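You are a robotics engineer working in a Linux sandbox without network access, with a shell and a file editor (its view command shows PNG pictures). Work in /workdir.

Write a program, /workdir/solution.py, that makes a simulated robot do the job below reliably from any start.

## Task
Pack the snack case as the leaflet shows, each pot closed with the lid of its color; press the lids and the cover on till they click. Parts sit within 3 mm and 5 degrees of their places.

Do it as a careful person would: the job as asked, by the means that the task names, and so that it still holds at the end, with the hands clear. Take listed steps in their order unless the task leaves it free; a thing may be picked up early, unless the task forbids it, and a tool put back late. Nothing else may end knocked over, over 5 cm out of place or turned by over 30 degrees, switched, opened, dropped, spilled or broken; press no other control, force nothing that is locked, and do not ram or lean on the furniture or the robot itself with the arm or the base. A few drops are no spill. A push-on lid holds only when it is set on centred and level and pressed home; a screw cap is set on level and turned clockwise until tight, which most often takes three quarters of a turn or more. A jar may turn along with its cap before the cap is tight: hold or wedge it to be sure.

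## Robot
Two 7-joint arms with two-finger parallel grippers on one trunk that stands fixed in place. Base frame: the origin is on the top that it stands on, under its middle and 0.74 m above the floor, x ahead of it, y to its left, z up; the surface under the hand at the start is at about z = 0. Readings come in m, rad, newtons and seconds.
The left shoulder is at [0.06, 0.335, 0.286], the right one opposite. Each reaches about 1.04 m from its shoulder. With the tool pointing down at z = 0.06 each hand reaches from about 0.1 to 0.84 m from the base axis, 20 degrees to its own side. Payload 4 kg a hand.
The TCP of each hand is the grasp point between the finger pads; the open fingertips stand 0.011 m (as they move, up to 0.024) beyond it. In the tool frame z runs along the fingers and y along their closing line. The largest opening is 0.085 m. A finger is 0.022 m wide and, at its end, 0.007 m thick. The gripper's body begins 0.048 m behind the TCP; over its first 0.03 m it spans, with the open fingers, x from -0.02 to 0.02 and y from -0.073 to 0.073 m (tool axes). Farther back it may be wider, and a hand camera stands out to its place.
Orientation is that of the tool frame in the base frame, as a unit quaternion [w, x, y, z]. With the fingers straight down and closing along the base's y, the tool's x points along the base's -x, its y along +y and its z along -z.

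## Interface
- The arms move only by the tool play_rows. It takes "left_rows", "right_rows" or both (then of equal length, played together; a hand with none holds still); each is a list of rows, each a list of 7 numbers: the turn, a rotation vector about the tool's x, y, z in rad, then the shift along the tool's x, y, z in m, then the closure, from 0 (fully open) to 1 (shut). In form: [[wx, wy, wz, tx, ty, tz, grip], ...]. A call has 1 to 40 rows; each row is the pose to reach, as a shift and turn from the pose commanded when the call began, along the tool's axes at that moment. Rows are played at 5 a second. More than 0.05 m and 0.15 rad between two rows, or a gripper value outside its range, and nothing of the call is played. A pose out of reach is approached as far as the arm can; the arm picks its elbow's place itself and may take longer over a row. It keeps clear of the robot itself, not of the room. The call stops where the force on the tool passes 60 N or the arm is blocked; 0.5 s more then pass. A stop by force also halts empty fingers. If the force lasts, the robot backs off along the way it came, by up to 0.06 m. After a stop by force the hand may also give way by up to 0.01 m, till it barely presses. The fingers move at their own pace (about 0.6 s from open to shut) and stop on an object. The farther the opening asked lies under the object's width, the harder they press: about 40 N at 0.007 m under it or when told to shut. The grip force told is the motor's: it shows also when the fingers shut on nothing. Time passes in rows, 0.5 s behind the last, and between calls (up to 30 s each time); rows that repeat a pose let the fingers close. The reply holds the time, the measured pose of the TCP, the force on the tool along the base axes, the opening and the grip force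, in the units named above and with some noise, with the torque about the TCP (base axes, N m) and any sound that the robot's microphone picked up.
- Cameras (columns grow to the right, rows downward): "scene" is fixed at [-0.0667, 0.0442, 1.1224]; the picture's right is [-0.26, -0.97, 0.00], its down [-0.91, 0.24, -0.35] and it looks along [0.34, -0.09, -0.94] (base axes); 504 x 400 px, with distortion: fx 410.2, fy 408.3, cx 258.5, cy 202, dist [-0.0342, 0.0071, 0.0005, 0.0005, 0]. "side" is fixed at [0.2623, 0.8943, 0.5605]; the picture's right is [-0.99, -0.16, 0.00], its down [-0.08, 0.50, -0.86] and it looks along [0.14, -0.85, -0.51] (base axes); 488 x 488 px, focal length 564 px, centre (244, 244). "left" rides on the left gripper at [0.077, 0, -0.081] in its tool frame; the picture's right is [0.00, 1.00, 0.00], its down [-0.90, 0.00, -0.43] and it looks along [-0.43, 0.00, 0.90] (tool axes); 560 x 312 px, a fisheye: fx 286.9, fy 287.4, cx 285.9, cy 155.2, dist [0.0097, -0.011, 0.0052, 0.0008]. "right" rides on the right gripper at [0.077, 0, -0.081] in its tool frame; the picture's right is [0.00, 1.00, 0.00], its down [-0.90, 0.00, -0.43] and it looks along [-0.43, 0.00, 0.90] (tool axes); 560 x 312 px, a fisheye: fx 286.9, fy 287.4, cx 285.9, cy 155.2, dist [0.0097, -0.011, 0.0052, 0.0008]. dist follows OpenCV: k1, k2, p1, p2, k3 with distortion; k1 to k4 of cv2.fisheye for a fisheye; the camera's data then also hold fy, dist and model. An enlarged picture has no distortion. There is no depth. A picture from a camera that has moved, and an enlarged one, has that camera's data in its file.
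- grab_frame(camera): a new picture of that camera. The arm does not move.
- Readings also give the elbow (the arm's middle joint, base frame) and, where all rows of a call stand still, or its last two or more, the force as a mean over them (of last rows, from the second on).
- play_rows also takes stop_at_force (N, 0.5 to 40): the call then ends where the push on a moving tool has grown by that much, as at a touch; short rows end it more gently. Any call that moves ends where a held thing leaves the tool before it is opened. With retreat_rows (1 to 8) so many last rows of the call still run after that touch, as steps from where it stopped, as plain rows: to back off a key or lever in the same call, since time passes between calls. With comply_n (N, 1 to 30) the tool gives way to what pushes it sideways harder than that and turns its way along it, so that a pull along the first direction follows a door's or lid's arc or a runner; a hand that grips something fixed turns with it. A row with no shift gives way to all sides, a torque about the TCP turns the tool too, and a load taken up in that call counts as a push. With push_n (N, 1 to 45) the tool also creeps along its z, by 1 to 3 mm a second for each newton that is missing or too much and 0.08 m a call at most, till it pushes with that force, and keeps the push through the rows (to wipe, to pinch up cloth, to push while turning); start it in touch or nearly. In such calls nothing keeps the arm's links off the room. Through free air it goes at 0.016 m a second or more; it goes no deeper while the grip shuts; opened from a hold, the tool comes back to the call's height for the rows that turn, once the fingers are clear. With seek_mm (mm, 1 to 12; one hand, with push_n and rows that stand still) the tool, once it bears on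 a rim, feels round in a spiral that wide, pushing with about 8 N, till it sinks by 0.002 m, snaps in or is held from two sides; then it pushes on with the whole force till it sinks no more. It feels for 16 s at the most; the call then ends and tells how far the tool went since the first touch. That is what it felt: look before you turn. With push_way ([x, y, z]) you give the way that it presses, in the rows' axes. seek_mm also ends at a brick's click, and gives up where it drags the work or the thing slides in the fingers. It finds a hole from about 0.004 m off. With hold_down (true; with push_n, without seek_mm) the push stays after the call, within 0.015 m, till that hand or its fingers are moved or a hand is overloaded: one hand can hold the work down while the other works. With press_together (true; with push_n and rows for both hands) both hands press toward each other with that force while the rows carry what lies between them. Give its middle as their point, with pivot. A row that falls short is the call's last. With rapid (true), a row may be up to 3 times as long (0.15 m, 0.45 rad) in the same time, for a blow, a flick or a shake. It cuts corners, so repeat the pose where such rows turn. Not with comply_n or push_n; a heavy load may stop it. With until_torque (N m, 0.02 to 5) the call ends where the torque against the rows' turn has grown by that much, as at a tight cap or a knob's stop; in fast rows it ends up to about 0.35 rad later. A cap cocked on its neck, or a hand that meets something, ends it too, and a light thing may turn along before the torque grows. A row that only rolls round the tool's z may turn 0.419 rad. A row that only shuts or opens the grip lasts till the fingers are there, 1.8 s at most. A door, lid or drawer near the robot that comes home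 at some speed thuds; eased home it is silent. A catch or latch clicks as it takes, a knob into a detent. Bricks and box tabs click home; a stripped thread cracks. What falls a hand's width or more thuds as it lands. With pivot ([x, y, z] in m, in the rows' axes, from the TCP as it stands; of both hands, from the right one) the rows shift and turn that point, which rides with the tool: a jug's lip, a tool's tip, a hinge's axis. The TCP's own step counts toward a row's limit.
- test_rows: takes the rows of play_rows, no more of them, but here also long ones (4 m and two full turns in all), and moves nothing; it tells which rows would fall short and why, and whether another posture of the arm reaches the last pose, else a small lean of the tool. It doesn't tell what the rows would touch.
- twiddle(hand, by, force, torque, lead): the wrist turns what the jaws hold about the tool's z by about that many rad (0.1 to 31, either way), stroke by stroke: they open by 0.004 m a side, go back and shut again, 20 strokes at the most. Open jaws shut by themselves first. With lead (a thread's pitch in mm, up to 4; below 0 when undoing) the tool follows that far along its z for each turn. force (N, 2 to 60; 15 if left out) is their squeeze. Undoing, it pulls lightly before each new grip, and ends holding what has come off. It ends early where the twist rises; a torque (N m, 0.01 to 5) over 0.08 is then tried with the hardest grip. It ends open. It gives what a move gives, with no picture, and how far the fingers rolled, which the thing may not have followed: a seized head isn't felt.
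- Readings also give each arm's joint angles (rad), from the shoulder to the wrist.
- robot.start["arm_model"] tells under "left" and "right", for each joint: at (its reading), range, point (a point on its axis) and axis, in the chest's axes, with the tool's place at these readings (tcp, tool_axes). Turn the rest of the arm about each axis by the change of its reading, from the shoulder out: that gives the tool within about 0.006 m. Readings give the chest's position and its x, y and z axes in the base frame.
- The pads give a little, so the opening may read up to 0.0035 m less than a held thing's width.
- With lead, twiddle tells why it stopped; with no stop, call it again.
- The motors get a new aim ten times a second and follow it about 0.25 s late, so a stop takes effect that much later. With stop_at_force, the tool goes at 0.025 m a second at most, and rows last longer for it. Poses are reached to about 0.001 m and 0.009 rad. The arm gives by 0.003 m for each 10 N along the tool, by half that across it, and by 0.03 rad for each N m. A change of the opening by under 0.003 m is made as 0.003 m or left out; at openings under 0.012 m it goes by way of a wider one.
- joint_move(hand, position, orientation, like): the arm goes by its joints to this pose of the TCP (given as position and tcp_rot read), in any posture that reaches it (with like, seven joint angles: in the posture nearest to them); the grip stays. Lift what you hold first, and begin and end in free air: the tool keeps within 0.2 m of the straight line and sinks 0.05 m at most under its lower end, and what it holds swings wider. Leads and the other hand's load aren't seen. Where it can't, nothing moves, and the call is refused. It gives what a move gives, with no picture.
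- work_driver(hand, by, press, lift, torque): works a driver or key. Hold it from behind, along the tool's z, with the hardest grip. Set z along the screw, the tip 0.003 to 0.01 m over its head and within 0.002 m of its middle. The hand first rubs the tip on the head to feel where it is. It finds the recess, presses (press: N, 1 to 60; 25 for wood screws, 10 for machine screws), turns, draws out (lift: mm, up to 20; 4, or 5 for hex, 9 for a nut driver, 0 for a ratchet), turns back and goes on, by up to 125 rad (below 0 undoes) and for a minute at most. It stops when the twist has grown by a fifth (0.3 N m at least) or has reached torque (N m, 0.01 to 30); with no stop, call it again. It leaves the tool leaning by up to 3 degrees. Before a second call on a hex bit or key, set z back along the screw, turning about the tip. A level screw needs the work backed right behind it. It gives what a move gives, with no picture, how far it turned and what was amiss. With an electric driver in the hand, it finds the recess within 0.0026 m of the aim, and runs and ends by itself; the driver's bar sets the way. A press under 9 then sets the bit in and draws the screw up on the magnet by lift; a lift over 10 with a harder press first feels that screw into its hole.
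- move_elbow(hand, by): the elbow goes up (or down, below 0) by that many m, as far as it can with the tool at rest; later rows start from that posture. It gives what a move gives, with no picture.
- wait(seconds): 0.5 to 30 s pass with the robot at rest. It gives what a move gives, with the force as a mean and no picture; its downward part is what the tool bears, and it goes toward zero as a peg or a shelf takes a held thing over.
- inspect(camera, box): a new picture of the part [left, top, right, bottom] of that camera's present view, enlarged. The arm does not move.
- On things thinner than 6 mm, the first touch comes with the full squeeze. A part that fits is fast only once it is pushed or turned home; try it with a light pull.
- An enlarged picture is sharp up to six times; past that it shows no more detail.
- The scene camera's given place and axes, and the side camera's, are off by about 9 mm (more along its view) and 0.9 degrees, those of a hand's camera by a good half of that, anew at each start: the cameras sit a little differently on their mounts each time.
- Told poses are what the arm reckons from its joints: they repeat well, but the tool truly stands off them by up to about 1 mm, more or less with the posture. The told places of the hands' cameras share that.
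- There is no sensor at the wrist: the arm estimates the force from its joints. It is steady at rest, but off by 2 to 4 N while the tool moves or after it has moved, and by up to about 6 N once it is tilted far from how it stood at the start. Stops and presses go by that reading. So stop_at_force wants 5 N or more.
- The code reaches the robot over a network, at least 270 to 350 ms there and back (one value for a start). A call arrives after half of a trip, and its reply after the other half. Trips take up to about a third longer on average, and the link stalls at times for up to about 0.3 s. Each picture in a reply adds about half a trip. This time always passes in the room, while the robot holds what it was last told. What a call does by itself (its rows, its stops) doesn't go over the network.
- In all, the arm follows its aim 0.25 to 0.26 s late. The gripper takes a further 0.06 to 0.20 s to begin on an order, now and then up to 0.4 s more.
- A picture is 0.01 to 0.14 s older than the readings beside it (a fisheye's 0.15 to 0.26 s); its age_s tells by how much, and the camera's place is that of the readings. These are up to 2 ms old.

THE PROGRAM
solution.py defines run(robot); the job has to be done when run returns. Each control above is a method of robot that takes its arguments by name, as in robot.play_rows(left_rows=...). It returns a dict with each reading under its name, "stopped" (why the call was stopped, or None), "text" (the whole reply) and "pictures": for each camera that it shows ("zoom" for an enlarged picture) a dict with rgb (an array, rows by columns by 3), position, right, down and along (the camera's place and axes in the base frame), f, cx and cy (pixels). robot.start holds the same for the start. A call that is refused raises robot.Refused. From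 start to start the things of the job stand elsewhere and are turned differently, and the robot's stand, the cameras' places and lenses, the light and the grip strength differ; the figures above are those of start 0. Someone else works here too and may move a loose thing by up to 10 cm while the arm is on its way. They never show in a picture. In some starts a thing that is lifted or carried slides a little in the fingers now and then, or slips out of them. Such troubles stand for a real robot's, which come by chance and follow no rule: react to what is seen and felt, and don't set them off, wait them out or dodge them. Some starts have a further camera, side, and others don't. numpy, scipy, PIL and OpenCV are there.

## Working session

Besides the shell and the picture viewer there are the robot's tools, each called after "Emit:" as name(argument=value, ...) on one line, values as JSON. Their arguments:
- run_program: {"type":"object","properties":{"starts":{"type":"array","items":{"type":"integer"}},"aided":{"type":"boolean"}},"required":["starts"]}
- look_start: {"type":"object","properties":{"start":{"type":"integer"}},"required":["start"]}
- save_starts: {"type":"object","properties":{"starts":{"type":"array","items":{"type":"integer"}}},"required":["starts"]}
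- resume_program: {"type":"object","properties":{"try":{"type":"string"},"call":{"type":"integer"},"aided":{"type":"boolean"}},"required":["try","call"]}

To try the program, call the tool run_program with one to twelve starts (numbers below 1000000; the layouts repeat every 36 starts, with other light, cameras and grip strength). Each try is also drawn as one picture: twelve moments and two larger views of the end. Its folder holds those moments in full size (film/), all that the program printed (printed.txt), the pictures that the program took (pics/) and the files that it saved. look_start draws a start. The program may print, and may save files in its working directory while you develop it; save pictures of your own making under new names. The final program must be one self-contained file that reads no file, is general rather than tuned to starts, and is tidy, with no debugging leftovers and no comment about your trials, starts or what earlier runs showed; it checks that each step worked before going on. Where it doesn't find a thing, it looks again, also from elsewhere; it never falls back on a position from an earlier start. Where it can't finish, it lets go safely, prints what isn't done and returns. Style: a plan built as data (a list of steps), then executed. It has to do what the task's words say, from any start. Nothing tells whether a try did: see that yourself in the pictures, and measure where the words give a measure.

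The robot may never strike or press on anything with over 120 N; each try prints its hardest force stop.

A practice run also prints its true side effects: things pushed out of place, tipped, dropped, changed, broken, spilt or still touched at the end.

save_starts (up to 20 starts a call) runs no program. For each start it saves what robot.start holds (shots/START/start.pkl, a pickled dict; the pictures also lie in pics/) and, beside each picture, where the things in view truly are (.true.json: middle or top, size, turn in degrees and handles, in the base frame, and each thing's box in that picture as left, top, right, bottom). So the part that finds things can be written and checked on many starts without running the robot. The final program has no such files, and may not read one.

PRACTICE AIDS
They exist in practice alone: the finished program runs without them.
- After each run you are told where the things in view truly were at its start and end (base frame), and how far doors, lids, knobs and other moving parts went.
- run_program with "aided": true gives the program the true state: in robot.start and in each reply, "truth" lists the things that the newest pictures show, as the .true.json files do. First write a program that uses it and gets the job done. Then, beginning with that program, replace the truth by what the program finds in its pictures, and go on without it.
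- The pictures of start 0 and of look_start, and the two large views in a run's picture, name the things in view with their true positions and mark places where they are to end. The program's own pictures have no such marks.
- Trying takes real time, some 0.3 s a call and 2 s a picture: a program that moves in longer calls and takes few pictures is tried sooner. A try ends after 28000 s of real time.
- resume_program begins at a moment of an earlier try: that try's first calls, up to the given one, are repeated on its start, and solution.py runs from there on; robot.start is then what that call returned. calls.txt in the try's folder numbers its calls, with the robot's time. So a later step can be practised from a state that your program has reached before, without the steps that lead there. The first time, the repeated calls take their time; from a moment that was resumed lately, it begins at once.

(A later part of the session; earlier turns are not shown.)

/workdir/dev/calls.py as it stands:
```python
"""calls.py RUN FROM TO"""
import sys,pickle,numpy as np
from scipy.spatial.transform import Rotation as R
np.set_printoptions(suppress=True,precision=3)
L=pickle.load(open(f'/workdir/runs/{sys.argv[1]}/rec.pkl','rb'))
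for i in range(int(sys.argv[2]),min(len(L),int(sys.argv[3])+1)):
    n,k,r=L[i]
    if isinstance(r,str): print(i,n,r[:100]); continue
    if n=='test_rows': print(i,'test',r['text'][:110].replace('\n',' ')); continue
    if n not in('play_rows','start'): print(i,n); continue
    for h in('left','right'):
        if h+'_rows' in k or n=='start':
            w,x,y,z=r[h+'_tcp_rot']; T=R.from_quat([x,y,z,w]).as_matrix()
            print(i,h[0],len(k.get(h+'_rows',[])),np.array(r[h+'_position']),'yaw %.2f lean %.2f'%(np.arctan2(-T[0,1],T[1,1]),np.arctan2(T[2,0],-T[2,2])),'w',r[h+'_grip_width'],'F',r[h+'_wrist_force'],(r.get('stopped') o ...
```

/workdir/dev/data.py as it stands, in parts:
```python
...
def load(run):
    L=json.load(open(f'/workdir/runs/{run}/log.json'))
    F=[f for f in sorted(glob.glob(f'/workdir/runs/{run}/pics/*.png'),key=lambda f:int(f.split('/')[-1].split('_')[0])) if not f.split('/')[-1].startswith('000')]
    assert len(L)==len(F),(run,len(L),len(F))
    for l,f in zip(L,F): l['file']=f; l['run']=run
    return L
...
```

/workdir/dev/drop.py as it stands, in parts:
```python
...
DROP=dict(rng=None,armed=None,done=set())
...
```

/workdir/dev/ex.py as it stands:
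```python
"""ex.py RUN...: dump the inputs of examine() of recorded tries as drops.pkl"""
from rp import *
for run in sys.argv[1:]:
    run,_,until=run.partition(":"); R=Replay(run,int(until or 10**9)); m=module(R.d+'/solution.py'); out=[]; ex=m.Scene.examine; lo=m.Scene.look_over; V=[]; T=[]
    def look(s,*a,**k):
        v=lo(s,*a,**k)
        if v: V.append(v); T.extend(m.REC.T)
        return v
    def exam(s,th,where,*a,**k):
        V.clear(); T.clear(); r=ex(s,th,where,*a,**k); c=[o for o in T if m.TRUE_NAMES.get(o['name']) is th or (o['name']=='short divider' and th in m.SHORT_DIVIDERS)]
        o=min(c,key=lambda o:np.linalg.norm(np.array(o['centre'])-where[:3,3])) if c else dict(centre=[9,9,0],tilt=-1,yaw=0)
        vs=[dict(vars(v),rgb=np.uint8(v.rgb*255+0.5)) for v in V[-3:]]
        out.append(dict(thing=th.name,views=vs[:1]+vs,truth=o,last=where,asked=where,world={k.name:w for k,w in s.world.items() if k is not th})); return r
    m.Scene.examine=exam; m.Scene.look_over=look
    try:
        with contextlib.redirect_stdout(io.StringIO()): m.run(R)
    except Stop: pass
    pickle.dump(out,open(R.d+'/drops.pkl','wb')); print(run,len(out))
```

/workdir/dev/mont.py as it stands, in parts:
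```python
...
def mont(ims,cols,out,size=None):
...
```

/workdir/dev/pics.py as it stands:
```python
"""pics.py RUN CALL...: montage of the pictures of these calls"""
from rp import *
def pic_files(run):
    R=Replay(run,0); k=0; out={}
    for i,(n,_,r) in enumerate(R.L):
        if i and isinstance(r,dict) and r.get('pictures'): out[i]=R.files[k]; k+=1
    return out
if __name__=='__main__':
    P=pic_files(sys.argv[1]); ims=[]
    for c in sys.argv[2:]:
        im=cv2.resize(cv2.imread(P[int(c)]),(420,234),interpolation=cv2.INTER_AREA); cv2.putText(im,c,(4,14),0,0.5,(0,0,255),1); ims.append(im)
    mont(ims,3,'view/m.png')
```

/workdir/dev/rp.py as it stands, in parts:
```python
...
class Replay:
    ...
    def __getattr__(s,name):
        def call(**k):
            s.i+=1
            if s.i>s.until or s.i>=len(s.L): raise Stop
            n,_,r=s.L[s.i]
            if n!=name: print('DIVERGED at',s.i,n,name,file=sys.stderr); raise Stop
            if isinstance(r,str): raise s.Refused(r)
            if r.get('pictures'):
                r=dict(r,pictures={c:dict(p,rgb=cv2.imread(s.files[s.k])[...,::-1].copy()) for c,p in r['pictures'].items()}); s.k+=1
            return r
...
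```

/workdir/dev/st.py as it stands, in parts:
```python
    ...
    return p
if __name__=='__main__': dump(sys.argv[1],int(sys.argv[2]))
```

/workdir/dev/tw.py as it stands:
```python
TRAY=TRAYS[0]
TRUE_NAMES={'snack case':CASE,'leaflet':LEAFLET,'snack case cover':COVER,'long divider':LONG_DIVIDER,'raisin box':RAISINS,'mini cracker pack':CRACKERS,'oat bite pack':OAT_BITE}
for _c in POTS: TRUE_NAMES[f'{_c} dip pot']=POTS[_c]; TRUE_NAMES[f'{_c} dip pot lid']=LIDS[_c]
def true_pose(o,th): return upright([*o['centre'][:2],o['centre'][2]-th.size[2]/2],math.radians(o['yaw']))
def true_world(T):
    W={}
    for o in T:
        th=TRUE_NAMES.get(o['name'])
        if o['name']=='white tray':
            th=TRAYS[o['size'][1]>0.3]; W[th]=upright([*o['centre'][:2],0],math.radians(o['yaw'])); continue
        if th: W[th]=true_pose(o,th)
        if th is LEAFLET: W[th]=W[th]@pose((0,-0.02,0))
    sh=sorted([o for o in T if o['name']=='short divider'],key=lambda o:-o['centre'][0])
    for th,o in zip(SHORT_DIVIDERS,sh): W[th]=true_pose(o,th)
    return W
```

Emit:
run_program(starts=[54,66,69,71,72,74,75,78,83], aided=true)

```text
start 54: the program ran to its end; ended at 1925 s after 862 calls; force stops 0; side effects: none; picture: runs/032_start54/film.png
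truly, at the start (base frame, m): snack case middle [0.382, -0.182, 0.028], turned -88.0 degrees; long divider middle [0.3, -0.476, 0.03], turned -90.0 degrees; short divider middle [0.26, -0.476, 0.03], turned -90.0 degrees; short divider middle [0.22, -0.476, 0.03], turned -90.0 degrees; red dip pot middle [0.345, 0.105, 0.023], turned -90.0 degrees; yellow dip pot middle [0.216, -0.171, 0.018], turned 88.0 degrees; blue dip pot middle [0.094, 0.045, 0.018], turned 76.0 degrees; raisin box middle [0.25, 0.128, 0.016], turned 90.0 degrees; mini cracker pack middle [0.357, 0.017, 0.02], turned -162.0 degrees; oat bite pack middle [0.521, 0.056, 0.01], turned 29.0 degrees; red dip pot lid middle [0.235, 0.015, 0.011], turned -56.0 degrees; yellow dip pot lid middle [0.098, 0.169, 0.006], turned -114.0 degrees; blue dip pot lid middle [0.424, 0.118, 0.011], turned -25.0 degrees; snack case cover middle [0.409, -0.476, 0.02], turned -90.0 degrees; white tray middle [0.345, -0.476, 0.012], turned -90.0 degrees; leaflet middle [0.639, -0.202, 0.133], turned -93.0 degrees
truly, at the end (base frame, m): snack case middle [0.382, -0.182, 0.028], turned -88.0 degrees; long divider middle [0.382, -0.182, 0.027], turned 92.0 degrees; short divider middle [0.381, -0.143, 0.027], turned -178.0 degrees; short divider middle [0.384, -0.223, 0.027], turned 2.0 degrees; red dip pot middle [0.419, -0.101, 0.024], turned 121.0 degrees; yellow dip pot middle [0.342, -0.183, 0.024], turned 104.0 degrees; blue dip pot middle [0.425, -0.262, 0.024], turned 168.0 degrees; raisin box middle [0.338, -0.104, 0.017], turned -88.0 degrees; mini cracker pack middle [0.422, -0.181, 0.021], turned -87.0 degrees; oat bite pack middle [0.344, -0.264, 0.016], turned -89.0 degrees; red dip pot lid middle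 [0.419, -0.101, 0.041], turned -178.0 degrees; yellow dip pot lid middle [0.342, -0.183, 0.041], turned -100.0 degrees; blue dip pot lid middle [0.425, -0.262, 0.041], turned 34.0 degrees; snack case cover middle [0.382, -0.182, 0.063], turned -88.0 degrees; white tray middle [0.345, -0.476, 0.012], turned -90.0 degrees
 real 2609

start 66: the program ran to its end; ended at 1170 s after 507 calls; force stops 0; side effects: none; picture: runs/032_start66/film.png
truly, at the start (base frame, m): snack case middle [0.369, -0.085, 0.028], turned -84.0 degrees; long divider middle [0.301, -0.39, 0.03], turned -89.0 degrees; short divider middle [0.261, -0.391, 0.03], turned -89.0 degrees; short divider middle [0.221, -0.391, 0.03], turned -89.0 degrees; red dip pot middle [0.345, 0.205, 0.023], turned -90.0 degrees; yellow dip pot middle [0.06, 0.189, 0.018], turned 22.0 degrees; blue dip pot middle [0.251, 0.401, 0.018], turned 99.0 degrees; raisin box middle [0.505, 0.044, 0.011], turned -91.0 degrees; mini cracker pack middle [0.44, 0.164, 0.02], turned 132.0 degrees; oat bite pack middle [0.577, 0.271, 0.01], turned 113.0 degrees; red dip pot lid middle [0.377, 0.44, 0.006], turned -27.0 degrees; yellow dip pot lid middle [0.372, 0.298, 0.011], turned -52.0 degrees; blue dip pot lid middle [0.215, -0.066, 0.006], turned 113.0 degrees; snack case cover middle [0.41, -0.389, 0.02], turned -89.0 degrees; white tray middle [0.345, 0.205, 0.006], turned -90.0 degrees; leaflet middle [0.637, -0.051, 0.133], turned -90.0 degrees
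truly, at the end (base frame, m): snack case middle [0.369, -0.085, 0.028], turned -84.0 degrees; long divider middle [0.37, -0.085, 0.027], turned -85.0 degrees; short divider middle [0.366, -0.046, 0.027], turned 5.0 degrees; short divider middle [0.373, -0.125, 0.027], turned 5.0 degrees; red dip pot middle [0.402, -0.001, 0.024], turned -54.0 degrees; yellow dip pot middle [0.33, -0.09, 0.024], turned -46.0 degrees; blue dip pot middle [0.417, -0.162, 0.024], turned -15.0 degrees; raisin box middle [0.505, 0.044, 0.011], turned -91.0 degrees; mini cracker pack middle [0.44, 0.164, 0.02], turned 132.0 degrees; oat bite pack middle [0.577, 0.271, 0.01], turned 113.0 degrees; red dip pot lid middle [0.377, 0.44, 0.006], turned -27.0 degrees; yellow dip pot lid middle [0.372, 0.298, 0.011], turned -52.0 degrees; blue dip pot lid middle [0.417, -0.163, 0.042], turned 74.0 degrees; snack case cover middle [0.41, -0.389, 0.02], turned -89.0 degrees; white tray middle [0.346, -0.39, 0.012], turned -89.0 degrees
Stopped: the blue lid would not go into its place.
 real 1408

start 69: the program ran to its end; ended at 2257 s after 891 calls; force stops 1, the hardest at 113 N; side effects: none; picture: runs/032_start69/film.png
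truly, at the start (base frame, m): snack case middle [0.309, -0.037, 0.028], turned -92.0 degrees; long divider middle [0.25, -0.343, 0.03], turned -85.0 degrees; short divider middle [0.21, -0.346, 0.03], turned -85.0 degrees; short divider middle [0.17, -0.35, 0.03], turned -85.0 degrees; red dip pot middle [0.295, 0.255, 0.023], turned -90.0 degrees; yellow dip pot middle [0.295, 0.17, 0.023], turned -90.0 degrees; blue dip pot middle [0.199, 0.173, 0.023], turned 50.0 degrees; raisin box middle [0.041, 0.133, 0.011], turned -106.0 degrees; mini cracker pack middle [0.231, 0.258, 0.02], turned -174.0 degrees; oat bite pack middle [0.376, 0.174, 0.015], turned 23.0 degrees; red dip pot lid middle [0.314, 0.352, 0.011], turned -161.0 degrees; yellow dip pot lid middle [0.164, 0.042, 0.006], turned 96.0 degrees; blue dip pot lid middle [0.134, -0.045, 0.006], turned 75.0 degrees; snack case cover middle [0.358, -0.333, 0.02], turned -85.0 degrees; leaflet middle [0.585, -0.037, 0.133], turned -89.0 degrees; white tray middle [0.295, 0.255, 0.006], turned -90.0 degrees
truly, at the end (base frame, m): snack case middle [0.309, -0.036, 0.028], turned -92.0 degrees; long divider middle [0.309, -0.036, 0.027], turned -92.0 degrees; short divider middle [0.307, -0.075, 0.027], turned -2.0 degrees; short divider middle [0.31, 0.004, 0.027], turned 178.0 degrees; red dip pot middle [0.352, 0.043, 0.024], turned -62.0 degrees; yellow dip pot middle [0.268, -0.033, 0.024], turned 13.0 degrees; blue dip pot middle [0.345, -0.118, 0.024], turned -124.0 degrees; raisin box middle [0.041, 0.133, 0.011], turned -106.0 degrees; mini cracker pack middle [0.231, 0.258, 0.02], turned -174.0 degrees; oat bite pack middle [0.297, -0.076, 0.058], turned -74.0 degrees; red dip pot lid middle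 [0.352, 0.043, 0.041], turned -24.0 degrees; yellow dip pot lid middle [0.268, -0.033, 0.041], turned 62.0 degrees; blue dip pot lid middle [0.345, -0.118, 0.041], turned 38.0 degrees; snack case cover middle [0.362, -0.342, 0.02], turned -85.0 degrees; white tray middle [0.295, -0.339, 0.012], turned -85.0 degrees
Stopped: the oat bite pack would not go into its place.
 real 3778

start 71: the program ran to its end; ended at 1928 s after 833 calls; force stops 0; side effects: none; picture: runs/032_start71/film.png
truly, at the start (base frame, m): snack case middle [0.355, -0.09, 0.028], turned -90.0 degrees; long divider middle [0.317, -0.375, 0.03], turned -91.0 degrees; short divider middle [0.277, -0.374, 0.03], turned -91.0 degrees; short divider middle [0.237, -0.374, 0.03], turned -91.0 degrees; red dip pot middle [0.36, 0.219, 0.023], turned -94.0 degrees; yellow dip pot middle [0.355, 0.134, 0.023], turned -94.0 degrees; blue dip pot middle [0.159, 0.158, 0.018], turned 133.0 degrees; raisin box middle [0.358, 0.288, 0.016], turned -89.0 degrees; mini cracker pack middle [0.444, 0.266, 0.02], turned -171.0 degrees; oat bite pack middle [0.493, -0.014, 0.01], turned 24.0 degrees; red dip pot lid middle [0.04, 0.149, 0.006], turned -142.0 degrees; yellow dip pot lid middle [0.278, 0.148, 0.011], turned 173.0 degrees; blue dip pot lid middle [0.202, -0.072, 0.006], turned 109.0 degrees; snack case cover middle [0.426, -0.376, 0.02], turned -91.0 degrees; white tray middle [0.362, -0.375, 0.012], turned -91.0 degrees; leaflet middle [0.644, -0.114, 0.133], turned -89.0 degrees
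truly, at the end (base frame, m): snack case middle [0.355, -0.09, 0.028], turned -90.0 degrees; long divider middle [0.354, -0.09, 0.027], turned -90.0 degrees; short divider middle [0.354, -0.05, 0.027], turned -180.0 degrees; short divider middle [0.354, -0.131, 0.027], turned -180.0 degrees; red dip pot middle [0.394, -0.01, 0.024], turned -124.0 degrees; yellow dip pot middle [0.313, -0.091, 0.024], turned 176.0 degrees; blue dip pot middle [0.393, -0.17, 0.024], turned -134.0 degrees; raisin box middle [0.314, -0.009, 0.017], turned -90.0 degrees; mini cracker pack middle [0.397, -0.091, 0.021], turned -90.0 degrees; oat bite pack middle [0.313, -0.173, 0.016], turned -90.0 degrees; red dip pot lid middle [0.394, -0.01, 0.041], turned -87.0 degrees; yellow dip pot lid middle [0.313, -0.091, 0.041], turned 7.0 degrees; blue dip pot lid middle [0.393, -0.17, 0.041], turned -78.0 degrees; snack case cover middle [0.355, -0.09, 0.063], turned 90.0 degrees; white tray middle [0.362, -0.375, 0.012], turned -91.0 degrees
 real 2415

start 72: the program ran to its end; ended at 1561 s after 769 calls; force stops 0; side effects: case pot blue broken; picture: runs/032_start72/film.png
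truly, at the start (base frame, m): snack case middle [0.359, -0.089, 0.028], turned -87.0 degrees; long divider middle [0.296, -0.387, 0.03], turned -86.0 degrees; short divider middle [0.256, -0.389, 0.03], turned -86.0 degrees; short divider middle [0.216, -0.392, 0.03], turned -86.0 degrees; red dip pot middle [0.348, 0.2, 0.023], turned -90.0 degrees; yellow dip pot middle [0.265, 0.115, 0.023], turned -123.0 degrees; blue dip pot middle [0.421, 0.276, 0.023], turned -159.0 degrees; raisin box middle [0.159, 0.181, 0.011], turned -122.0 degrees; mini cracker pack middle [0.372, 0.428, 0.015], turned 18.0 degrees; oat bite pack middle [0.539, 0.4, 0.01], turned 108.0 degrees; red dip pot lid middle [0.28, 0.305, 0.011], turned 81.0 degrees; yellow dip pot lid middle [0.453, 0.2, 0.011], turned -13.0 degrees; blue dip pot lid middle [0.215, -0.169, 0.006], turned 79.0 degrees; snack case cover middle [0.404, -0.38, 0.02], turned -86.0 degrees; leaflet middle [0.635, -0.09, 0.133], turned -90.0 degrees; white tray middle [0.348, 0.2, 0.006], turned -90.0 degrees
truly, at the end (base frame, m): snack case middle [0.36, -0.089, 0.028], turned -87.0 degrees; long divider middle [0.36, -0.089, 0.027], turned -87.0 degrees; short divider middle [0.358, -0.049, 0.027], turned 3.0 degrees; short divider middle [0.362, -0.129, 0.027], turned -177.0 degrees; red dip pot middle [0.395, -0.007, 0.024], turned -117.0 degrees; yellow dip pot middle [0.319, -0.091, 0.024], turned 89.0 degrees; blue dip pot middle [0.404, -0.168, 0.024], turned 159.0 degrees; raisin box middle [0.316, -0.013, 0.017], turned -86.0 degrees; mini cracker pack middle [0.399, -0.087, 0.021], turned -87.0 degrees; oat bite pack middle [0.322, -0.172, 0.016], turned -87.0 degrees; red dip pot lid middle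 [0.395, -0.007, 0.041], turned -140.0 degrees; yellow dip pot lid middle [0.319, -0.091, 0.041], turned -144.0 degrees; blue dip pot lid middle [0.404, -0.168, 0.041], turned -142.0 degrees; snack case cover middle [0.36, -0.089, 0.063], turned -87.0 degrees; white tray middle [0.341, -0.384, 0.012], turned -86.0 degrees
 real 2018

start 74: the program ran to its end; ended at 1343 s after 663 calls; force stops 0; side effects: none; picture: runs/032_start74/film.png
truly, at the start (base frame, m): snack case middle [0.355, -0.04, 0.028], turned -90.0 degrees; long divider middle [0.295, -0.346, 0.03], turned -96.0 degrees; short divider middle [0.255, -0.342, 0.03], turned -96.0 degrees; short divider middle [0.215, -0.338, 0.03], turned -96.0 degrees; red dip pot middle [0.331, 0.25, 0.023], turned -91.0 degrees; yellow dip pot middle [0.213, -0.019, 0.018], turned -82.0 degrees; blue dip pot middle [0.376, 0.333, 0.023], turned -132.0 degrees; raisin box middle [0.496, 0.022, 0.011], turned 81.0 degrees; mini cracker pack middle [0.503, 0.338, 0.015], turned -62.0 degrees; oat bite pack middle [0.603, 0.43, 0.01], turned -32.0 degrees; red dip pot lid middle [0.166, 0.271, 0.006], turned 122.0 degrees; yellow dip pot lid middle [0.41, 0.241, 0.011], turned 158.0 degrees; blue dip pot lid middle [0.22, 0.141, 0.011], turned 131.0 degrees; snack case cover middle [0.403, -0.357, 0.02], turned -96.0 degrees; leaflet middle [0.64, -0.062, 0.133], turned -89.0 degrees; white tray middle [0.331, 0.25, 0.006], turned -91.0 degrees
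truly, at the end (base frame, m): snack case middle [0.355, -0.04, 0.028], turned -90.0 degrees; long divider middle [0.355, -0.04, 0.027], turned -90.0 degrees; short divider middle [0.355, 0.0, 0.027], turned -180.0 degrees; short divider middle [0.356, -0.08, 0.027], turned 180.0 degrees; red dip pot middle [0.394, 0.042, 0.024], turned -46.0 degrees; yellow dip pot middle [0.316, -0.041, 0.024], turned -52.0 degrees; blue dip pot middle [0.396, -0.12, 0.024], turned -57.0 degrees; raisin box middle [0.315, 0.039, 0.017], turned -90.0 degrees; mini cracker pack middle [0.396, -0.04, 0.021], turned -90.0 degrees; oat bite pack middle [0.314, -0.121, 0.016], turned -90.0 degrees; red dip pot lid middle [0.394, 0.042, 0.041], turned 63.0 degrees; yellow dip pot lid middle [0.316, -0.041, 0.041], turned -53.0 degrees; blue dip pot lid middle [0.396, -0.12, 0.041], turned 6.0 degrees; snack case cover middle [0.355, -0.04, 0.063], turned -90.0 degrees; white tray middle [0.339, -0.35, 0.012], turned -96.0 degrees
 real 1650

start 75: the program ran to its end; ended at 1087 s after 613 calls; force stops 0; side effects: none; picture: runs/032_start75/film.png
truly, at the start (base frame, m): snack case middle [0.355, -0.04, 0.028], turned -90.0 degrees; long divider middle [0.303, -0.329, 0.03], turned -87.0 degrees; short divider middle [0.263, -0.332, 0.03], turned -87.0 degrees; short divider middle [0.223, -0.334, 0.03], turned -87.0 degrees; red dip pot middle [0.365, 0.25, 0.023], turned -88.0 degrees; yellow dip pot middle [0.102, 0.14, 0.018], turned 2.0 degrees; blue dip pot middle [0.362, 0.335, 0.023], turned -88.0 degrees; raisin box middle [0.48, 0.206, 0.016], turned 101.0 degrees; mini cracker pack middle [0.23, -0.004, 0.015], turned 96.0 degrees;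 oat bite pack middle [0.483, 0.438, 0.01], turned 158.0 degrees; red dip pot lid middle [0.336, 0.438, 0.006], turned 22.0 degrees; yellow dip pot lid middle [0.254, 0.356, 0.011], turned -136.0 degrees; blue dip pot lid middle [0.334, 0.174, 0.011], turned 127.0 degrees; snack case cover middle [0.411, -0.323, 0.02], turned -87.0 degrees; leaflet middle [0.641, -0.079, 0.133], turned -91.0 degrees; white tray middle [0.348, -0.327, 0.012], turned -87.0 degrees
truly, at the end (base frame, m): snack case middle [0.344, -0.038, 0.028], turned -88.0 degrees; long divider middle [0.374, -0.57, 0.021], turned -150.0 degrees; short divider middle [0.263, -0.332, 0.03], turned -87.0 degrees; short divider middle [0.372, -0.028, 0.008], turned 93.0 degrees; red dip pot middle [0.365, 0.25, 0.023], turned -88.0 degrees; yellow dip pot middle [0.102, 0.14, 0.018], turned 2.0 degrees; blue dip pot middle [0.362, 0.335, 0.023], turned -88.0 degrees; raisin box middle [0.48, 0.206, 0.016], turned 101.0 degrees; mini cracker pack middle [0.23, -0.004, 0.015], turned 96.0 degrees; oat bite pack middle [0.483, 0.438, 0.01], turned 158.0 degrees; red dip pot lid middle [0.336, 0.438, 0.006], turned 22.0 degrees; yellow dip pot lid middle [0.254, 0.356, 0.011], turned -136.0 degrees; blue dip pot lid middle [0.334, 0.174, 0.011], turned 127.0 degrees; snack case cover middle [0.412, -0.323, 0.02], turned -87.0 degrees; white tray middle [0.348, -0.327, 0.012], turned -87.0 degrees
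Stopped: the first short divider would not go into its place.
 real 1676

start 78: the program ran to its end; ended at 1302 s after 643 calls; force stops 0; side effects: none; picture: runs/032_start78/film.png
truly, at the start (base frame, m): snack case middle [0.348, -0.017, 0.028], turned -91.0 degrees; long divider middle [0.306, -0.305, 0.03], turned -88.0 degrees; short divider middle [0.266, -0.306, 0.03], turned -88.0 degrees; short divider middle [0.226, -0.307, 0.03], turned -88.0 degrees; red dip pot middle [0.346, 0.302, 0.023], turned -90.0 degrees; yellow dip pot middle [0.145, 0.231, 0.018], turned 178.0 degrees; blue dip pot middle [0.346, 0.387, 0.023], turned -90.0 degrees; raisin box middle [0.573, 0.291, 0.011], turned 112.0 degrees; mini cracker pack middle [0.068, 0.223, 0.015], turned 70.0 degrees; oat bite pack middle [0.46, 0.517, 0.01], turned -137.0 degrees; red dip pot lid middle [0.142, 0.427, 0.006], turned 2.0 degrees; yellow dip pot lid middle [0.446, 0.379, 0.011], turned -33.0 degrees; blue dip pot lid middle [0.147, -0.095, 0.006], turned -53.0 degrees; snack case cover middle [0.415, -0.302, 0.02], turned -88.0 degrees; white tray middle [0.346, 0.302, 0.006], turned -90.0 degrees; leaflet middle [0.635, 0.01, 0.133], turned -90.0 degrees
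truly, at the end (base frame, m): snack case middle [0.348, -0.018, 0.028], turned -91.0 degrees; long divider middle [0.348, -0.018, 0.027], turned -91.0 degrees; short divider middle [0.348, -0.058, 0.027], turned 179.0 degrees; short divider middle [0.35, 0.022, 0.027], turned 179.0 degrees; red dip pot middle [0.39, 0.062, 0.024], turned -46.0 degrees; yellow dip pot middle [0.307, -0.017, 0.024], turned -138.0 degrees; blue dip pot middle [0.388, -0.098, 0.024], turned 89.0 degrees; raisin box middle [0.31, 0.062, 0.017], turned -91.0 degrees; mini cracker pack middle [0.389, -0.019, 0.021], turned -92.0 degrees; oat bite pack middle [0.306, -0.098, 0.016], turned -92.0 degrees; red dip pot lid middle [0.39, 0.062, 0.041], turned -13.0 degrees; yellow dip pot lid middle [0.307, -0.017, 0.041], turned 11.0 degrees; blue dip pot lid middle [0.388, -0.098, 0.041], turned -127.0 degrees; snack case cover middle [0.348, -0.018, 0.063], turned -91.0 degrees; white tray middle [0.35, -0.304, 0.012], turned -88.0 degrees
 real 1639

start 83: the program ran to its end; ended at 1602 s after 603 calls; force stops 0; side effects: none; picture: runs/032_start83/film.png
truly, at the start (base frame, m): snack case middle [0.331, -0.046, 0.028], turned -100.0 degrees; long divider middle [0.315, -0.358, 0.03], turned -89.0 degrees; short divider middle [0.275, -0.358, 0.03], turned -89.0 degrees; short divider middle [0.235, -0.359, 0.03], turned -89.0 degrees; red dip pot middle [0.345, 0.255, 0.023], turned -90.0 degrees; yellow dip pot middle [0.162, -0.112, 0.018], turned 142.0 degrees; blue dip pot middle [0.251, 0.255, 0.023], turned 92.0 degrees; raisin box middle [0.145, 0.244, 0.011], turned 57.0 degrees; mini cracker pack middle [0.305, 0.169, 0.02], turned 14.0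 degrees; oat bite pack middle [0.247, 0.458, 0.01], turned -46.0 degrees; red dip pot lid middle [0.178, 0.016, 0.006], turned -96.0 degrees; yellow dip pot lid middle [0.578, 0.326, 0.006], turned -25.0 degrees; blue dip pot lid middle [0.264, 0.351, 0.011], turned -67.0 degrees; snack case cover middle [0.424, -0.355, 0.02], turned -89.0 degrees; white tray middle [0.345, 0.255, 0.006], turned -90.0 degrees; leaflet middle [0.636, -0.024, 0.133], turned -90.0 degrees
truly, at the end (base frame, m): snack case middle [0.331, -0.046, 0.028], turned -100.0 degrees; long divider middle [0.331, -0.046, 0.027], turned 80.0 degrees; short divider middle [0.337, -0.007, 0.027], turned -11.0 degrees; short divider middle [0.323, -0.086, 0.027], turned -11.0 degrees; red dip pot middle [0.385, 0.025, 0.024], turned -161.0 degrees; yellow dip pot middle [0.291, -0.039, 0.024], turned -100.0 degrees; blue dip pot middle [0.356, -0.133, 0.024], turned 51.0 degrees; raisin box middle [0.145, 0.244, 0.011], turned 57.0 degrees; mini cracker pack middle [0.305, 0.169, 0.02], turned 14.0 degrees; oat bite pack middle [0.247, 0.458, 0.01], turned -46.0 degrees; red dip pot lid middle [0.292, 0.041, 0.012], turned -44.0 degrees; yellow dip pot lid middle [0.291, -0.039, 0.041], turned 175.0 degrees; blue dip pot lid middle [0.356, -0.133, 0.041], turned -46.0 degrees; snack case cover middle [0.424, -0.355, 0.02], turned -89.0 degrees; white tray middle [0.36, -0.356, 0.012], turned -89.0 degrees
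Stopped: the red lid would not go into its place.
 real 2262
```

```bash
cd /workdir; cat > dev/log.sh <<'E'
#!/bin/bash
# log.sh RUN [N]
grep -E '^[a-z].*: |!! (DROP|set_aside|search|nudge|hand_over|look_closely|no )|examine|Stopped|pass_load' /workdir/runs/$1/out.txt | cut -c1-125 | sed 's/ \+/ /g' | tail -${2:-30}
E
chmod +x dev/log.sh; dev/log.sh 032_start69 40; grep -n -i 'stopped in' runs/032_start69/out.txt | grep -v touch | cut -c1-170
```

```text
 [633] examine !! oat bite pack True [ 0.663 -0.268 0.016] !!e(365.4,-182.2,-40.8,77.9) tilt 86/0 
[633] 1390s !! nudge make_room
[633] 1390s !! nudge
oat bite pack: no hand could take it where it lay
 [645] examine !! oat bite pack True [ 0.674 -0.269 0.024] !!e(376.6,-182.7,-32.9,56.5) tilt 84/0 
[645] 1441s !! nudge make_room
[645] 1441s !! nudge
oat bite pack: no hand could take it where it lay
 [657] examine !! oat bite pack False 
[657] 1488s !! search oat bite pack
 [669] examine !! oat bite pack False 
 [684] examine !! oat bite pack False 
 [706] examine !! oat bite pack False 
 [718] examine !! oat bite pack False 
oat bite pack: the oat bite pack is nowhere to be seen
 [748] examine !! oat bite pack False 
[748] 1755s !! search oat bite pack
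 [760] examine !! oat bite pack False 
 [775] examine !! oat bite pack False 
 [794] examine !! oat bite pack False 
oat bite pack: the oat bite pack is nowhere to be seen
 [830] examine !! oat bite pack False 
[830] 1977s !! search oat bite pack
 [852] examine !! oat bite pack True [ 0.67 -0.268 0.013] !!e(373.1,-182.2,-43.9,73.7) tilt 86/0 
[852] 2066s !! nudge make_room
[852] 2066s !! nudge
oat bite pack: no hand could take it where it lay
 [864] examine !! oat bite pack True [ 0.66 -0.269 0.02 ] !!e(363.1,-182.8,-36.7,81.4) tilt 85/0 
[864] 2118s !! nudge make_room
[864] 2118s !! nudge
oat bite pack: no hand could take it where it lay
 [876] examine !! oat bite pack True [ 0.665 -0.268 0.008] !!e(369.0,-181.7,-48.7,63.7) tilt 85/0 
[876] 2169s !! nudge make_room
[876] 2169s !! nudge
oat bite pack: no hand could take it where it lay
 [888] examine !! oat bite pack True [ 0.665 -0.268 0.014] !!e(368.8,-182.5,-42.9,61.9) tilt 86/0 
[888] 2220s !! nudge make_room
[888] 2220s !! nudge
oat bite pack: no hand could take it where it lay
Stopped: the oat bite pack would not go into its place.
56:   [127] stopped in row 2 (right hand): the force on the tool passed its limit at 113 N (the readings are fro
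79:   [181] heard: thud | stopped in row 5 (left hand): the held thing left the tool; the commanded pose is now 
```

```bash
cd /workdir; for r in 66 75 83; do echo == $r; dev/log.sh 032_start$r 26; done
```

```text
== 66
[51] 94s !! search oat bite pack
first short divider: it has slipped out
 [99] examine !! first short divider True [ 0.261 -0.393 0.009] e(-0.4,0.5,0.0,-0.4) tilt 0/0 
second short divider: it has slipped out
 [144] examine !! second short divider True [ 0.221 -0.387 0.009] e(-0.1,-0.2,0.0,0.5) tilt 0/1 
!! DROP blue lid row 10/12 [ 0.417 -0.162 0.117]
blue lid: the left arm was held up on its way
 [264] examine !! blue lid False 
[264] 541s !! search blue lid
 [288] examine !! blue lid False 
 [327] examine !! blue lid False 
blue lid: the blue lid is nowhere to be seen
 [348] examine !! blue lid False 
[348] 756s !! search blue lid
 [372] examine !! blue lid False 
 [411] examine !! blue lid False 
blue lid: the blue lid is nowhere to be seen
 [432] examine !! blue lid False 
[432] 972s !! search blue lid
 [456] examine !! blue lid False 
 [495] examine !! blue lid False 
blue lid: the blue lid is nowhere to be seen
Stopped: the blue lid would not go into its place.
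== 75
 [331] examine !! snack case True [ 0.346 -0.04 0. ] e(-0.3,0.7,0.0,-0.7) tilt 0/0 
first short divider: the snack case is not where it was
 [347] examine !! snack case True [ 0.346 -0.04 0. ] e(-0.2,0.7,0.0,-0.7) tilt 0/0 
[347] 667s !! set_aside
 [361] examine !! first short divider True [ 0.341 -0.589 -0.001] unseen 
 [393] has_settled !! no 1.0 27.7 
 [415] has_settled !! no 1.2 27.2 
 [425] has_settled !! no 0.4 27.7 
 [447] has_settled !! no 1.2 27.5 
first short divider: it does not settle in its seat
[451] 812s !! set_aside
 [468] examine !! first short divider True [ 0.341 -0.589 -0. ] !!e(77.9,-257.0,-9.2,86.9) tilt 0/0 
 [494] has_settled !! no 0.4 28.6 
 [501] has_settled !! no 0.4 27.9 
 [511] has_settled !! no 0.8 28.2 
 [521] has_settled !! no 0.3 28.5 
first short divider: it does not settle in its seat
[525] 935s !! set_aside
 [542] examine !! first short divider True [ 0.34 -0.59 -0.001] !!e(76.8,-257.7,-9.7,87.1) tilt 0/0 
 [562] has_settled !! no 0.4 29.3 
 [572] has_settled !! no 0.3 28.7 
 [588] has_settled !! no 0.4 28.6 
 [598] has_settled !! no 0.9 28.1 
first short divider: it does not settle in its seat
Stopped: the first short divider would not go into its place.
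[602] 1059s !! set_aside
== 83
red lid: no hand could take it where it lay
 [525] examine !! red lid True [0.291 0.041 0.017] e(-0.8,0.0,-0.1,0.0) tilt 179/180 
[525] 1228s !! nudge make_room
[525] 1228s !! nudge
red lid: no hand could take it where it lay
 [539] examine !! red lid True [0.291 0.041 0.017] e(-0.9,-0.0,-0.3,0.0) tilt 180/180 
[539] 1293s !! nudge make_room
[539] 1293s !! nudge
red lid: no hand could take it where it lay
 [553] examine !! red lid True [0.291 0.041 0.017] e(-1.0,0.0,-0.1,0.0) tilt 179/180 
[553] 1358s !! nudge make_room
[553] 1358s !! nudge
red lid: no hand could take it where it lay
 [567] examine !! red lid True [0.291 0.041 0.017] e(0.1,0.1,-0.4,0.0) tilt 179/180 
[567] 1422s !! nudge make_room
[567] 1422s !! nudge
red lid: no hand could take it where it lay
 [581] examine !! red lid True [0.291 0.041 0.017] e(-0.8,-0.0,-0.4,0.0) tilt 179/180 
[581] 1487s !! nudge make_room
[581] 1487s !! nudge
red lid: no hand could take it where it lay
 [595] examine !! red lid True [0.291 0.041 0.017] e(-0.8,0.1,-0.2,0.0) tilt 180/180 
[595] 1551s !! nudge make_room
[595] 1551s !! nudge
red lid: no hand could take it where it lay
Stopped: the red lid would not go into its place.
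```

```bash
cd /workdir/dev; export OMP_NUM_THREADS=1; sed -n 42,60p ../runs/032_start69/out.txt | cut -c1-150; python calls.py 032_start69 118 131 | cut -c1-150; grep -A9 'DROP oat' ../runs/032_start69/out.txt | cut -c1-130; ./log.sh 032_start75 100 | head -16; python pics.py 032_start69 123 125; cp view/m.png view/m1.png;  python pics.py 032_start66 258 261 264; python - <<'E'
import cv2,numpy as np
a=cv2.imread('view/m1.png'); b=cv2.imread('view/m.png'); a=np.pad(a,((0,0),(0,b.shape[1]-a.shape[1]),(0,0)))
cv2.imwrite('view/m.png',np.vstack([a,b]))
E
```

```text
[108] 210s !! nudge make_room
[108] 210s !! nudge
   [111] stopped in row 12 (right hand): touch; the commanded pose now 
   [112] push 6 [-0.4, 2.9, 5.2] [ 340.7 -222.1   42.9]
first short divider: no hand could take it where it lay
[113] 229s !! regroup 
  [115] aim_camera True right [ 0.32 -0.2   0.14] [-1.57 -0.05] 
  [118] aim_camera True right [ 0.32 -0.19  0.14] [1.58 0.1 ] 
  [121] aim_camera True right [ 0.33 -0.2   0.15] [-2.35 -0.05] 
  [122] examine !! first short divider True [ 0.331 -0.202  0.017] e(-0.7,1.6,-0.2,-0.6) tilt 109/108 
[122] 244s !! nudge make_room
[122] 244s !! nudge
   [125] stopped in row 12 (right hand): touch; the commanded pose now 
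   [126] push 6 [0.5, 4.4, 5.5] [ 348.4 -218.3   42.8]
   [127] stopped in row 2 (right hand): the force on the tool passed its limit at 113 N (the readings are fro
first short divider: no hand could take it where it lay
[127] 263s !! regroup 
  [130] aim_camera True right [ 0.33 -0.2   0.15] [-1.57 -0.05] 
  [133] aim_camera True right [ 0.33 -0.19  0.14] [1.57 0.1 ] 
118 r 27 [ 0.324 -0.192  0.144] yaw 1.58 lean 0.10 w 0.085 F [2.8, 0.3, -0.3] 
119 grab_frame
120 test every row is in reach
121 r 21 [ 0.328 -0.202  0.145] yaw -2.35 lean -0.05 w 0.085 F [2.5, 0.3, 0.8] 
122 grab_frame
123 test every row is in reach
124 r 10 [ 0.332 -0.183  0.078] yaw 3.14 lean -0.00 w 0.0 F [0.9, 3.3, 1.2] 
125 r 13 [ 0.332 -0.182  0.037] yaw 3.14 lean -0.00 w 0.0 F [2.2, -0.4, 3.4] row 12 (right hand):  changed by as mu
126 r 22 [ 0.348 -0.218  0.043] yaw 3.14 lean -0.00 w 0.0 F [0.5, 4.4, 5.5] 
127 r 4 [ 0.348 -0.222  0.046] yaw 3.14 lean 0.00 w 0.0 F [1.7, 2.0, 0.8] row 2 (right hand):  passed its limit 
128 r 4 [ 0.348 -0.221  0.12 ] yaw 3.14 lean 0.00 w 0.0 F [2.2, 0.4, -0.7] 
129 test every row is in reach
130 r 16 [ 0.332 -0.197  0.145] yaw -1.57 lean -0.05 w 0.0846 F [1.8, -0.4, 0.3] 
131 grab_frame
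!! DROP oat bite pack row 17/21 [ 0.27  -0.11   0.111]
oat bite pack: the left arm was held up on its way
[552] 1123s !! regroup pa50/81 pa49/81
  [557] aim_camera True right [ 0.3  -0.07  0.15] [ 1.57 -0.05] 
  [560] aim_camera True right [ 0.3  -0.06  0.15] [-0.78 -0.04] 
  [563] aim_camera True right [ 0.31 -0.07  0.15] [-2.62 -0.05] 
  [564] examine !! oat bite pack False  
[564] 1148s !! search oat bite pack
  [566] aim_camera True right [ 0.27 -0.05  0.22] [-0.53 -0.05] 
  [569] aim_camera True right [0.36 0.   0.22] [-0.   -0.05] 
long divider: it has shifted
!! DROP long divider row 13/17 [ 0.354 -0.035 0.14 ]
long divider: the left arm was held up on its way
 [85] examine !! long divider True [ 0.389 -0.042 0.009] !!e(65.0,288.0,-22.6,-6.3) tilt 93/0 
[92] 236s !! hand_over right tilt 1.57
 [105] pass_load True widths 0.054 0.0032 di32/119
!! DROP first short divider row 12/17 [ 0.379 -0.02 0.137]
first short divider: the left arm was held up on its way
 [167] examine !! first short divider True [ 0.422 -0.072 0.052] !!e(26.8,-57.5,40.6,51.1) tilt 100/90 
[177] 407s !! hand_over left tilt 1.57
 [190] pass_load True widths 0.0544 0.0052 di29/143
 [205] has_settled !! no 0.7 29.8 
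 [218] has_settled !! no 0.3 29.8 
 [228] has_settled !! no 0.9 30.1 
 [244] has_settled !! no 0.8 30.0 
first short divider: it does not settle in its seatTraceback (most recent call last):
  File "/workdir/dev/pics.py", line 11, in <module>
    im=cv2.resize(cv2.imread(P[int(c)]),(420,234),interpolation=cv2.INTER_AREA); cv2.putText(im,c,(4,14),0,0.5,(0,0,255),1); ims.append(im)
                             ~^^^^^^^^
KeyError: 123
```

```bash
cd /workdir/dev; export OMP_NUM_THREADS=1; python - <<'E'
import pickle
L=pickle.load(open('/workdir/runs/032_start69/rec.pkl','rb'))
for i in (126,127): print([l[:420] for l in L[i][2]['text'].split('\n') if not l.startswith(('left','chest','right_j','right_e','right_g','right_t'))])
E
sed -n 30,41p ../runs/032_start69/out.txt | cut -c1-130
cat > pics.py <<'E'
"""pics.py RUN CALL... [RUN CALL...]: montage of the pictures of these calls (or the next ones that have a picture)"""
from rp import *
def pic_files(run):
    R=Replay(run,0); k=0; out={}
    for i,(n,_,r) in enumerate(R.L):
        if i and isinstance(r,dict) and r.get('pictures'): out[i]=R.files[k]; k+=1
    return out
if __name__=='__main__':
    ims=[]
    for c in sys.argv[1:]:
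        if '_' in c: P=pic_files(c); continue
        c=min(k for k in P if k>=int(c))
        im=cv2.resize(cv2.imread(P[c]),(420,234),interpolation=cv2.INTER_AREA); cv2.putText(im,str(c),(4,14),0,0.5,(0,0,255),1); ims.append(im)
    mont(ims,3,'view/m.png')
E
python pics.py 032_start69 119 122 131 558 561 564 032_start66 258 261 264 032_start75 161 167 200
```

```text
['t: 262.2', 'right_position: [0.3484, -0.2183, 0.0428]', 'right_wrist_force: [0.5, 4.4, 5.5]', "right joints allow a turn about the tool's z of: [4.014, -4.887]"]
['t: 263.3', 'right_position: [0.348, -0.2215, 0.0456]', 'right_wrist_force: [1.7, 2.0, 0.8]', "right joints allow a turn about the tool's z of: [4.014, -4.887]", 'stops so far: 1, the hardest at 113 N', 'stopped in row 2 (right hand): the force on the tool passed its limit at 113 N (the readings are from after the stop); the commanded pose is now the measured one']
  [86] check stray 0.0 0.0 e(1.0,-0.0,0.0,0.0) tilt 0/0 ca70/140 ca70/140 di63/71
[86] 166s == first short divider
  [91] approach right [ 1.65 -0.61] [44. -0. 44.] 
  [92] measure e(0.5,0.2,0.0,0.3) tilt 0/0 di50/88 di50/88
  [94] measure e(0.7,1.4,0.0,0.4) tilt 0/0 di62/44 di62/44
!! DROP first short divider row 11/21 [ 0.379 -0.165  0.139]
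first short divider: the right arm was held up on its way
[99] 192s !! regroup di62/44 di62/44
  [101] aim_camera True right [ 0.33 -0.21  0.15] [-2.35 -0.05] 
  [104] aim_camera True right [ 0.33 -0.21  0.14] [1.05 0.1 ] 
  [107] aim_camera True right [ 0.32 -0.21  0.15] [-1.57 -0.05] 
  [108] examine !! first short divider True [ 0.324 -0.205  0.019] e(-0.9,0.7,0.5,0.1) tilt 115/115 
```

View /workdir/dev/view/m.png

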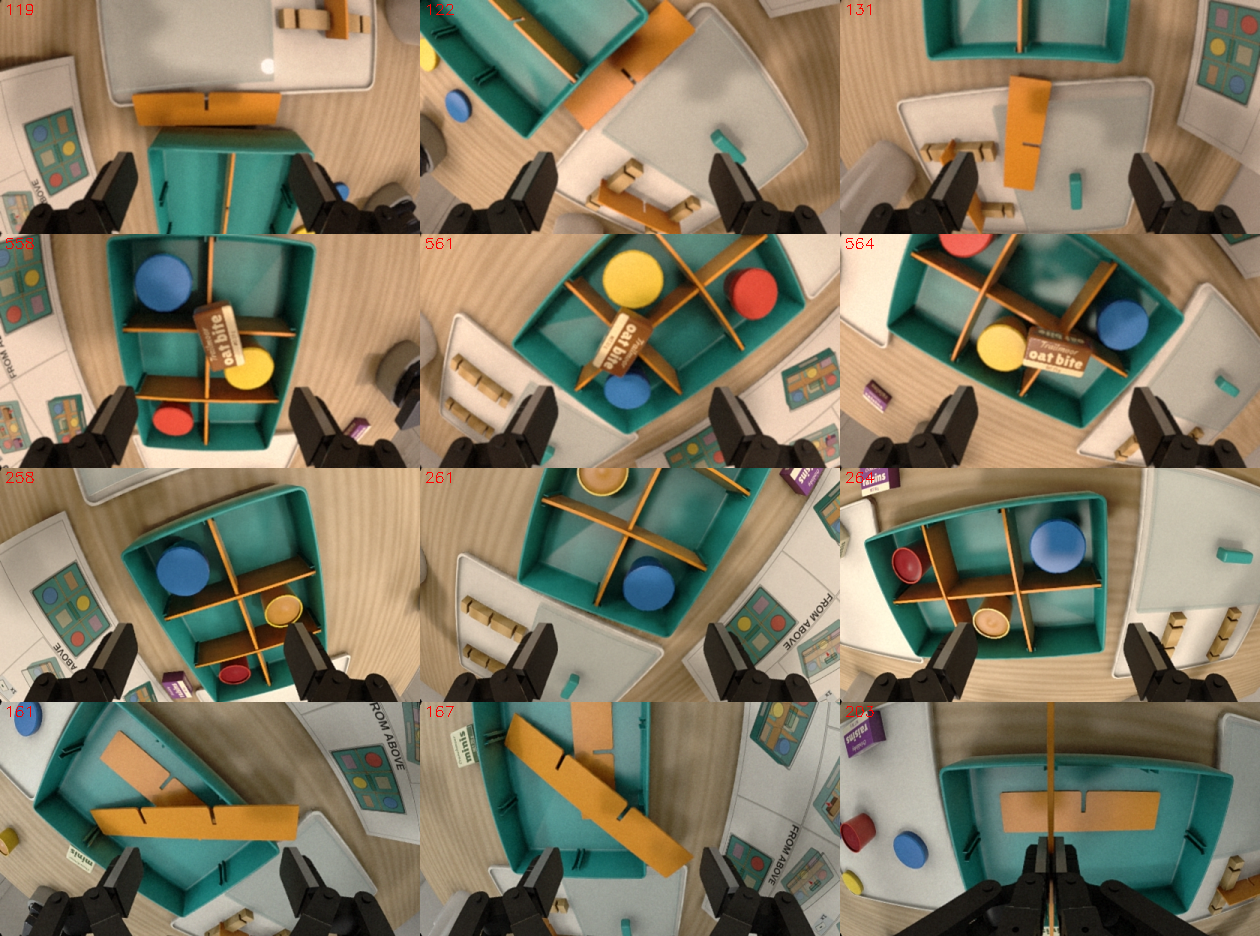

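```bash
cd /workdir/dev; export OMP_NUM_THREADS=1; awk '/pass_load/{f=1} f{print; if(++n>22) exit}' ../runs/032_start75/out.txt | cut -c1-150;  python calls.py 032_start75 113 128 | grep -v 'test ' | cut -c1-150; (timeout 560 python ex.py 032_start66:265 032_start75:170 > /tmp/x1.txt 2>&1 &) ; timeout 560 python ex.py 032_start69:565; cat /tmp/x1.txt; cat dr.py
```

```text
  [105] pass_load True widths 0.054 0.0032 di32/119
  [107] hand_over holder left di32/119
  [111] aim_camera True right [ 0.48 -0.07  0.24] [ 2.88 -0.5 ] 
  [113] measure_load 2.0 88.1 !!e(51.8,288.3,84.8,-3.5) tilt 0/0 ca86/66 ca86/66 di45/32 ca35/92 ca36/92 di31/144 di29/145
  [117] measure_load 0.8 56.3 !!e(52.5,289.7,53.2,-3.1) tilt 0/0 ca88/57 ca88/57 di45/31 ca50/99 ca51/99 di27/144 di25/144
  [123] measure_load 0.8 56.1 !!e(52.3,289.3,52.9,-3.2) tilt 0/0 ca88/57 ca88/57 di46/30 ca51/99 ca52/99 di27/144 di25/142
  [129] measure_load 0.7 56.1 !!e(52.5,289.6,53.0,-3.1) tilt 0/0 ca90/57 ca89/57 di47/29 ca51/99 ca52/99 di27/144 di26/142
   [130] stopped in row 20 (left hand): touch; the commanded pose now l
  [130] has_settled ok 1.3 1.0  
  [133] check stray 0.0 0.0 !!e(53.4,288.7,-3.0,-3.0) tilt 0/0 ca57/133 ca57/133 di39/69
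[133] 305s == first short divider
  [138] approach left [ 1.62 -0.  ] [20. -0. 42.] 
  [139] measure !!e(37.1,43.3,0.0,0.1) tilt 0/0 di58/70 di58/70
  [141] measure !!e(36.6,45.1,0.0,0.2) tilt 0/0 di54/43 di54/43
!! DROP first short divider row 12/17 [ 0.379 -0.02   0.137]
first short divider: the left arm was held up on its way
[146] 327s !! regroup di54/43 di54/43
  [151] aim_camera True right [ 0.36 -0.07  0.15] [-2.09 -0.05] 
  [154] aim_camera True right [ 0.36 -0.08  0.15] [ 1.31 -0.05] 
  [157] aim_camera True right [ 0.36 -0.07  0.15] [-1.31 -0.05] 
  [160] aim_camera True right [ 0.42 -0.07  0.15] [-2.36 -0.06] 
  [163] aim_camera True right [ 0.42 -0.07  0.15] [ 1.05 -0.05] 
  [166] aim_camera True right [ 0.42 -0.07  0.15] [-1.57 -0.05] 
113 inspect
114 l 8 [ 0.355 -0.038  0.105] yaw 1.57 lean 0.00 w 0.0029 F [0.6, -1.5, 0.0] 
115 l 2 [ 0.355 -0.039  0.105] yaw 1.57 lean 0.00 w 0.0029 F [1.2, -2.5, -0.2] 
116 grab_frame
117 inspect
118 l 2 [ 0.355 -0.04   0.105] yaw 1.57 lean 0.00 w 0.0029 F [2.0, -1.9, -0.4] 
119 l 2 [ 0.355 -0.04   0.105] yaw 1.57 lean 0.00 w 0.0029 F [1.9, -1.8, -0.4] 
120 l 2 [ 0.355 -0.039  0.105] yaw 1.58 lean -0.00 w 0.0029 F [0.8, -0.6, -0.1] 
121 l 2 [ 0.355 -0.039  0.105] yaw 1.57 lean 0.00 w 0.0029 F [-0.1, -0.2, -0.9] 
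122 grab_frame
123 inspect
124 l 2 [ 0.355 -0.039  0.105] yaw 1.57 lean 0.00 w 0.0029 F [0.1, -0.3, -1.0] 
125 l 2 [ 0.356 -0.04   0.105] yaw 1.58 lean 0.01 w 0.0029 F [-0.8, -0.6, 0.9] 
126 l 2 [ 0.356 -0.04   0.105] yaw 1.57 lean 0.00 w 0.0029 F [1.5, 0.2, -0.8] 
127 l 2 [ 0.355 -0.04   0.105] yaw 1.57 lean 0.00 w 0.0029 F [-0.2, 0.6, 0.7] 
128 grab_frame
032_start69 10
032_start66 3
032_start75 2
from rp import *
def mkview(d):
    V=M.View.__new__(M.View); V.__dict__.update(d); V.rgb=np.float32(d['rgb']/255); return V
def samples(pat='02[6-9]_start*',kinds=None):
    for p in sorted(glob.glob(f'/workdir/runs/{pat}/drops.pkl')):
        for i,d in enumerate(pickle.load(open(p,'rb'))):
            th=BYNAME[d['thing']]
            if d['truth'] is None or len(d['views'])<3 or (kinds and th.kind not in kinds): continue
            W={BYNAME[k]:w for k,w in d['world'].items()}
            if 'start11' in p: W[M.LEAFLET]=M.upright((0.6,-0.3,0),-1.5)
            yield p.split('/')[-2][-7:].replace('_start','').replace('start','')+f'.{i}',th,[mkview(v) for v in d['views']],W,d['truth'],d
def crop(V,c,th,where=None,blocks=(),size=130,text=''):
    r=max(th.size)*0.75+0.005; px=r/np.linalg.norm(np.array(c)-V.eye)*V.focal[0]; uv=V.project(np.array([c]))[0]; k=size/2/px
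    A=np.array([[k,0,size/2-k*uv[0]],[0,k,size/2-k*uv[1]]]); im=cv2.warpAffine((V.rgb[...,::-1]*255).astype(np.uint8),A,(size,size),flags=cv2.INTER_CUBIC)
    if where is not None:
        P,t,o,cn,_=M.outline(th,where,V.eye); seen=V.sees(P,blocks)
        for q,s in zip(V.project(P)@A[:,:2].T+A[:,2],seen):
            if s and np.abs(q).max()<1000: cv2.circle(im,(int(q[0]*16),int(q[1]*16)),8,(0,255,0),-1,cv2.LINE_AA,4)
    cv2.putText(im,text,(2,11),0,0.38,(255,0,255),1); return im
```

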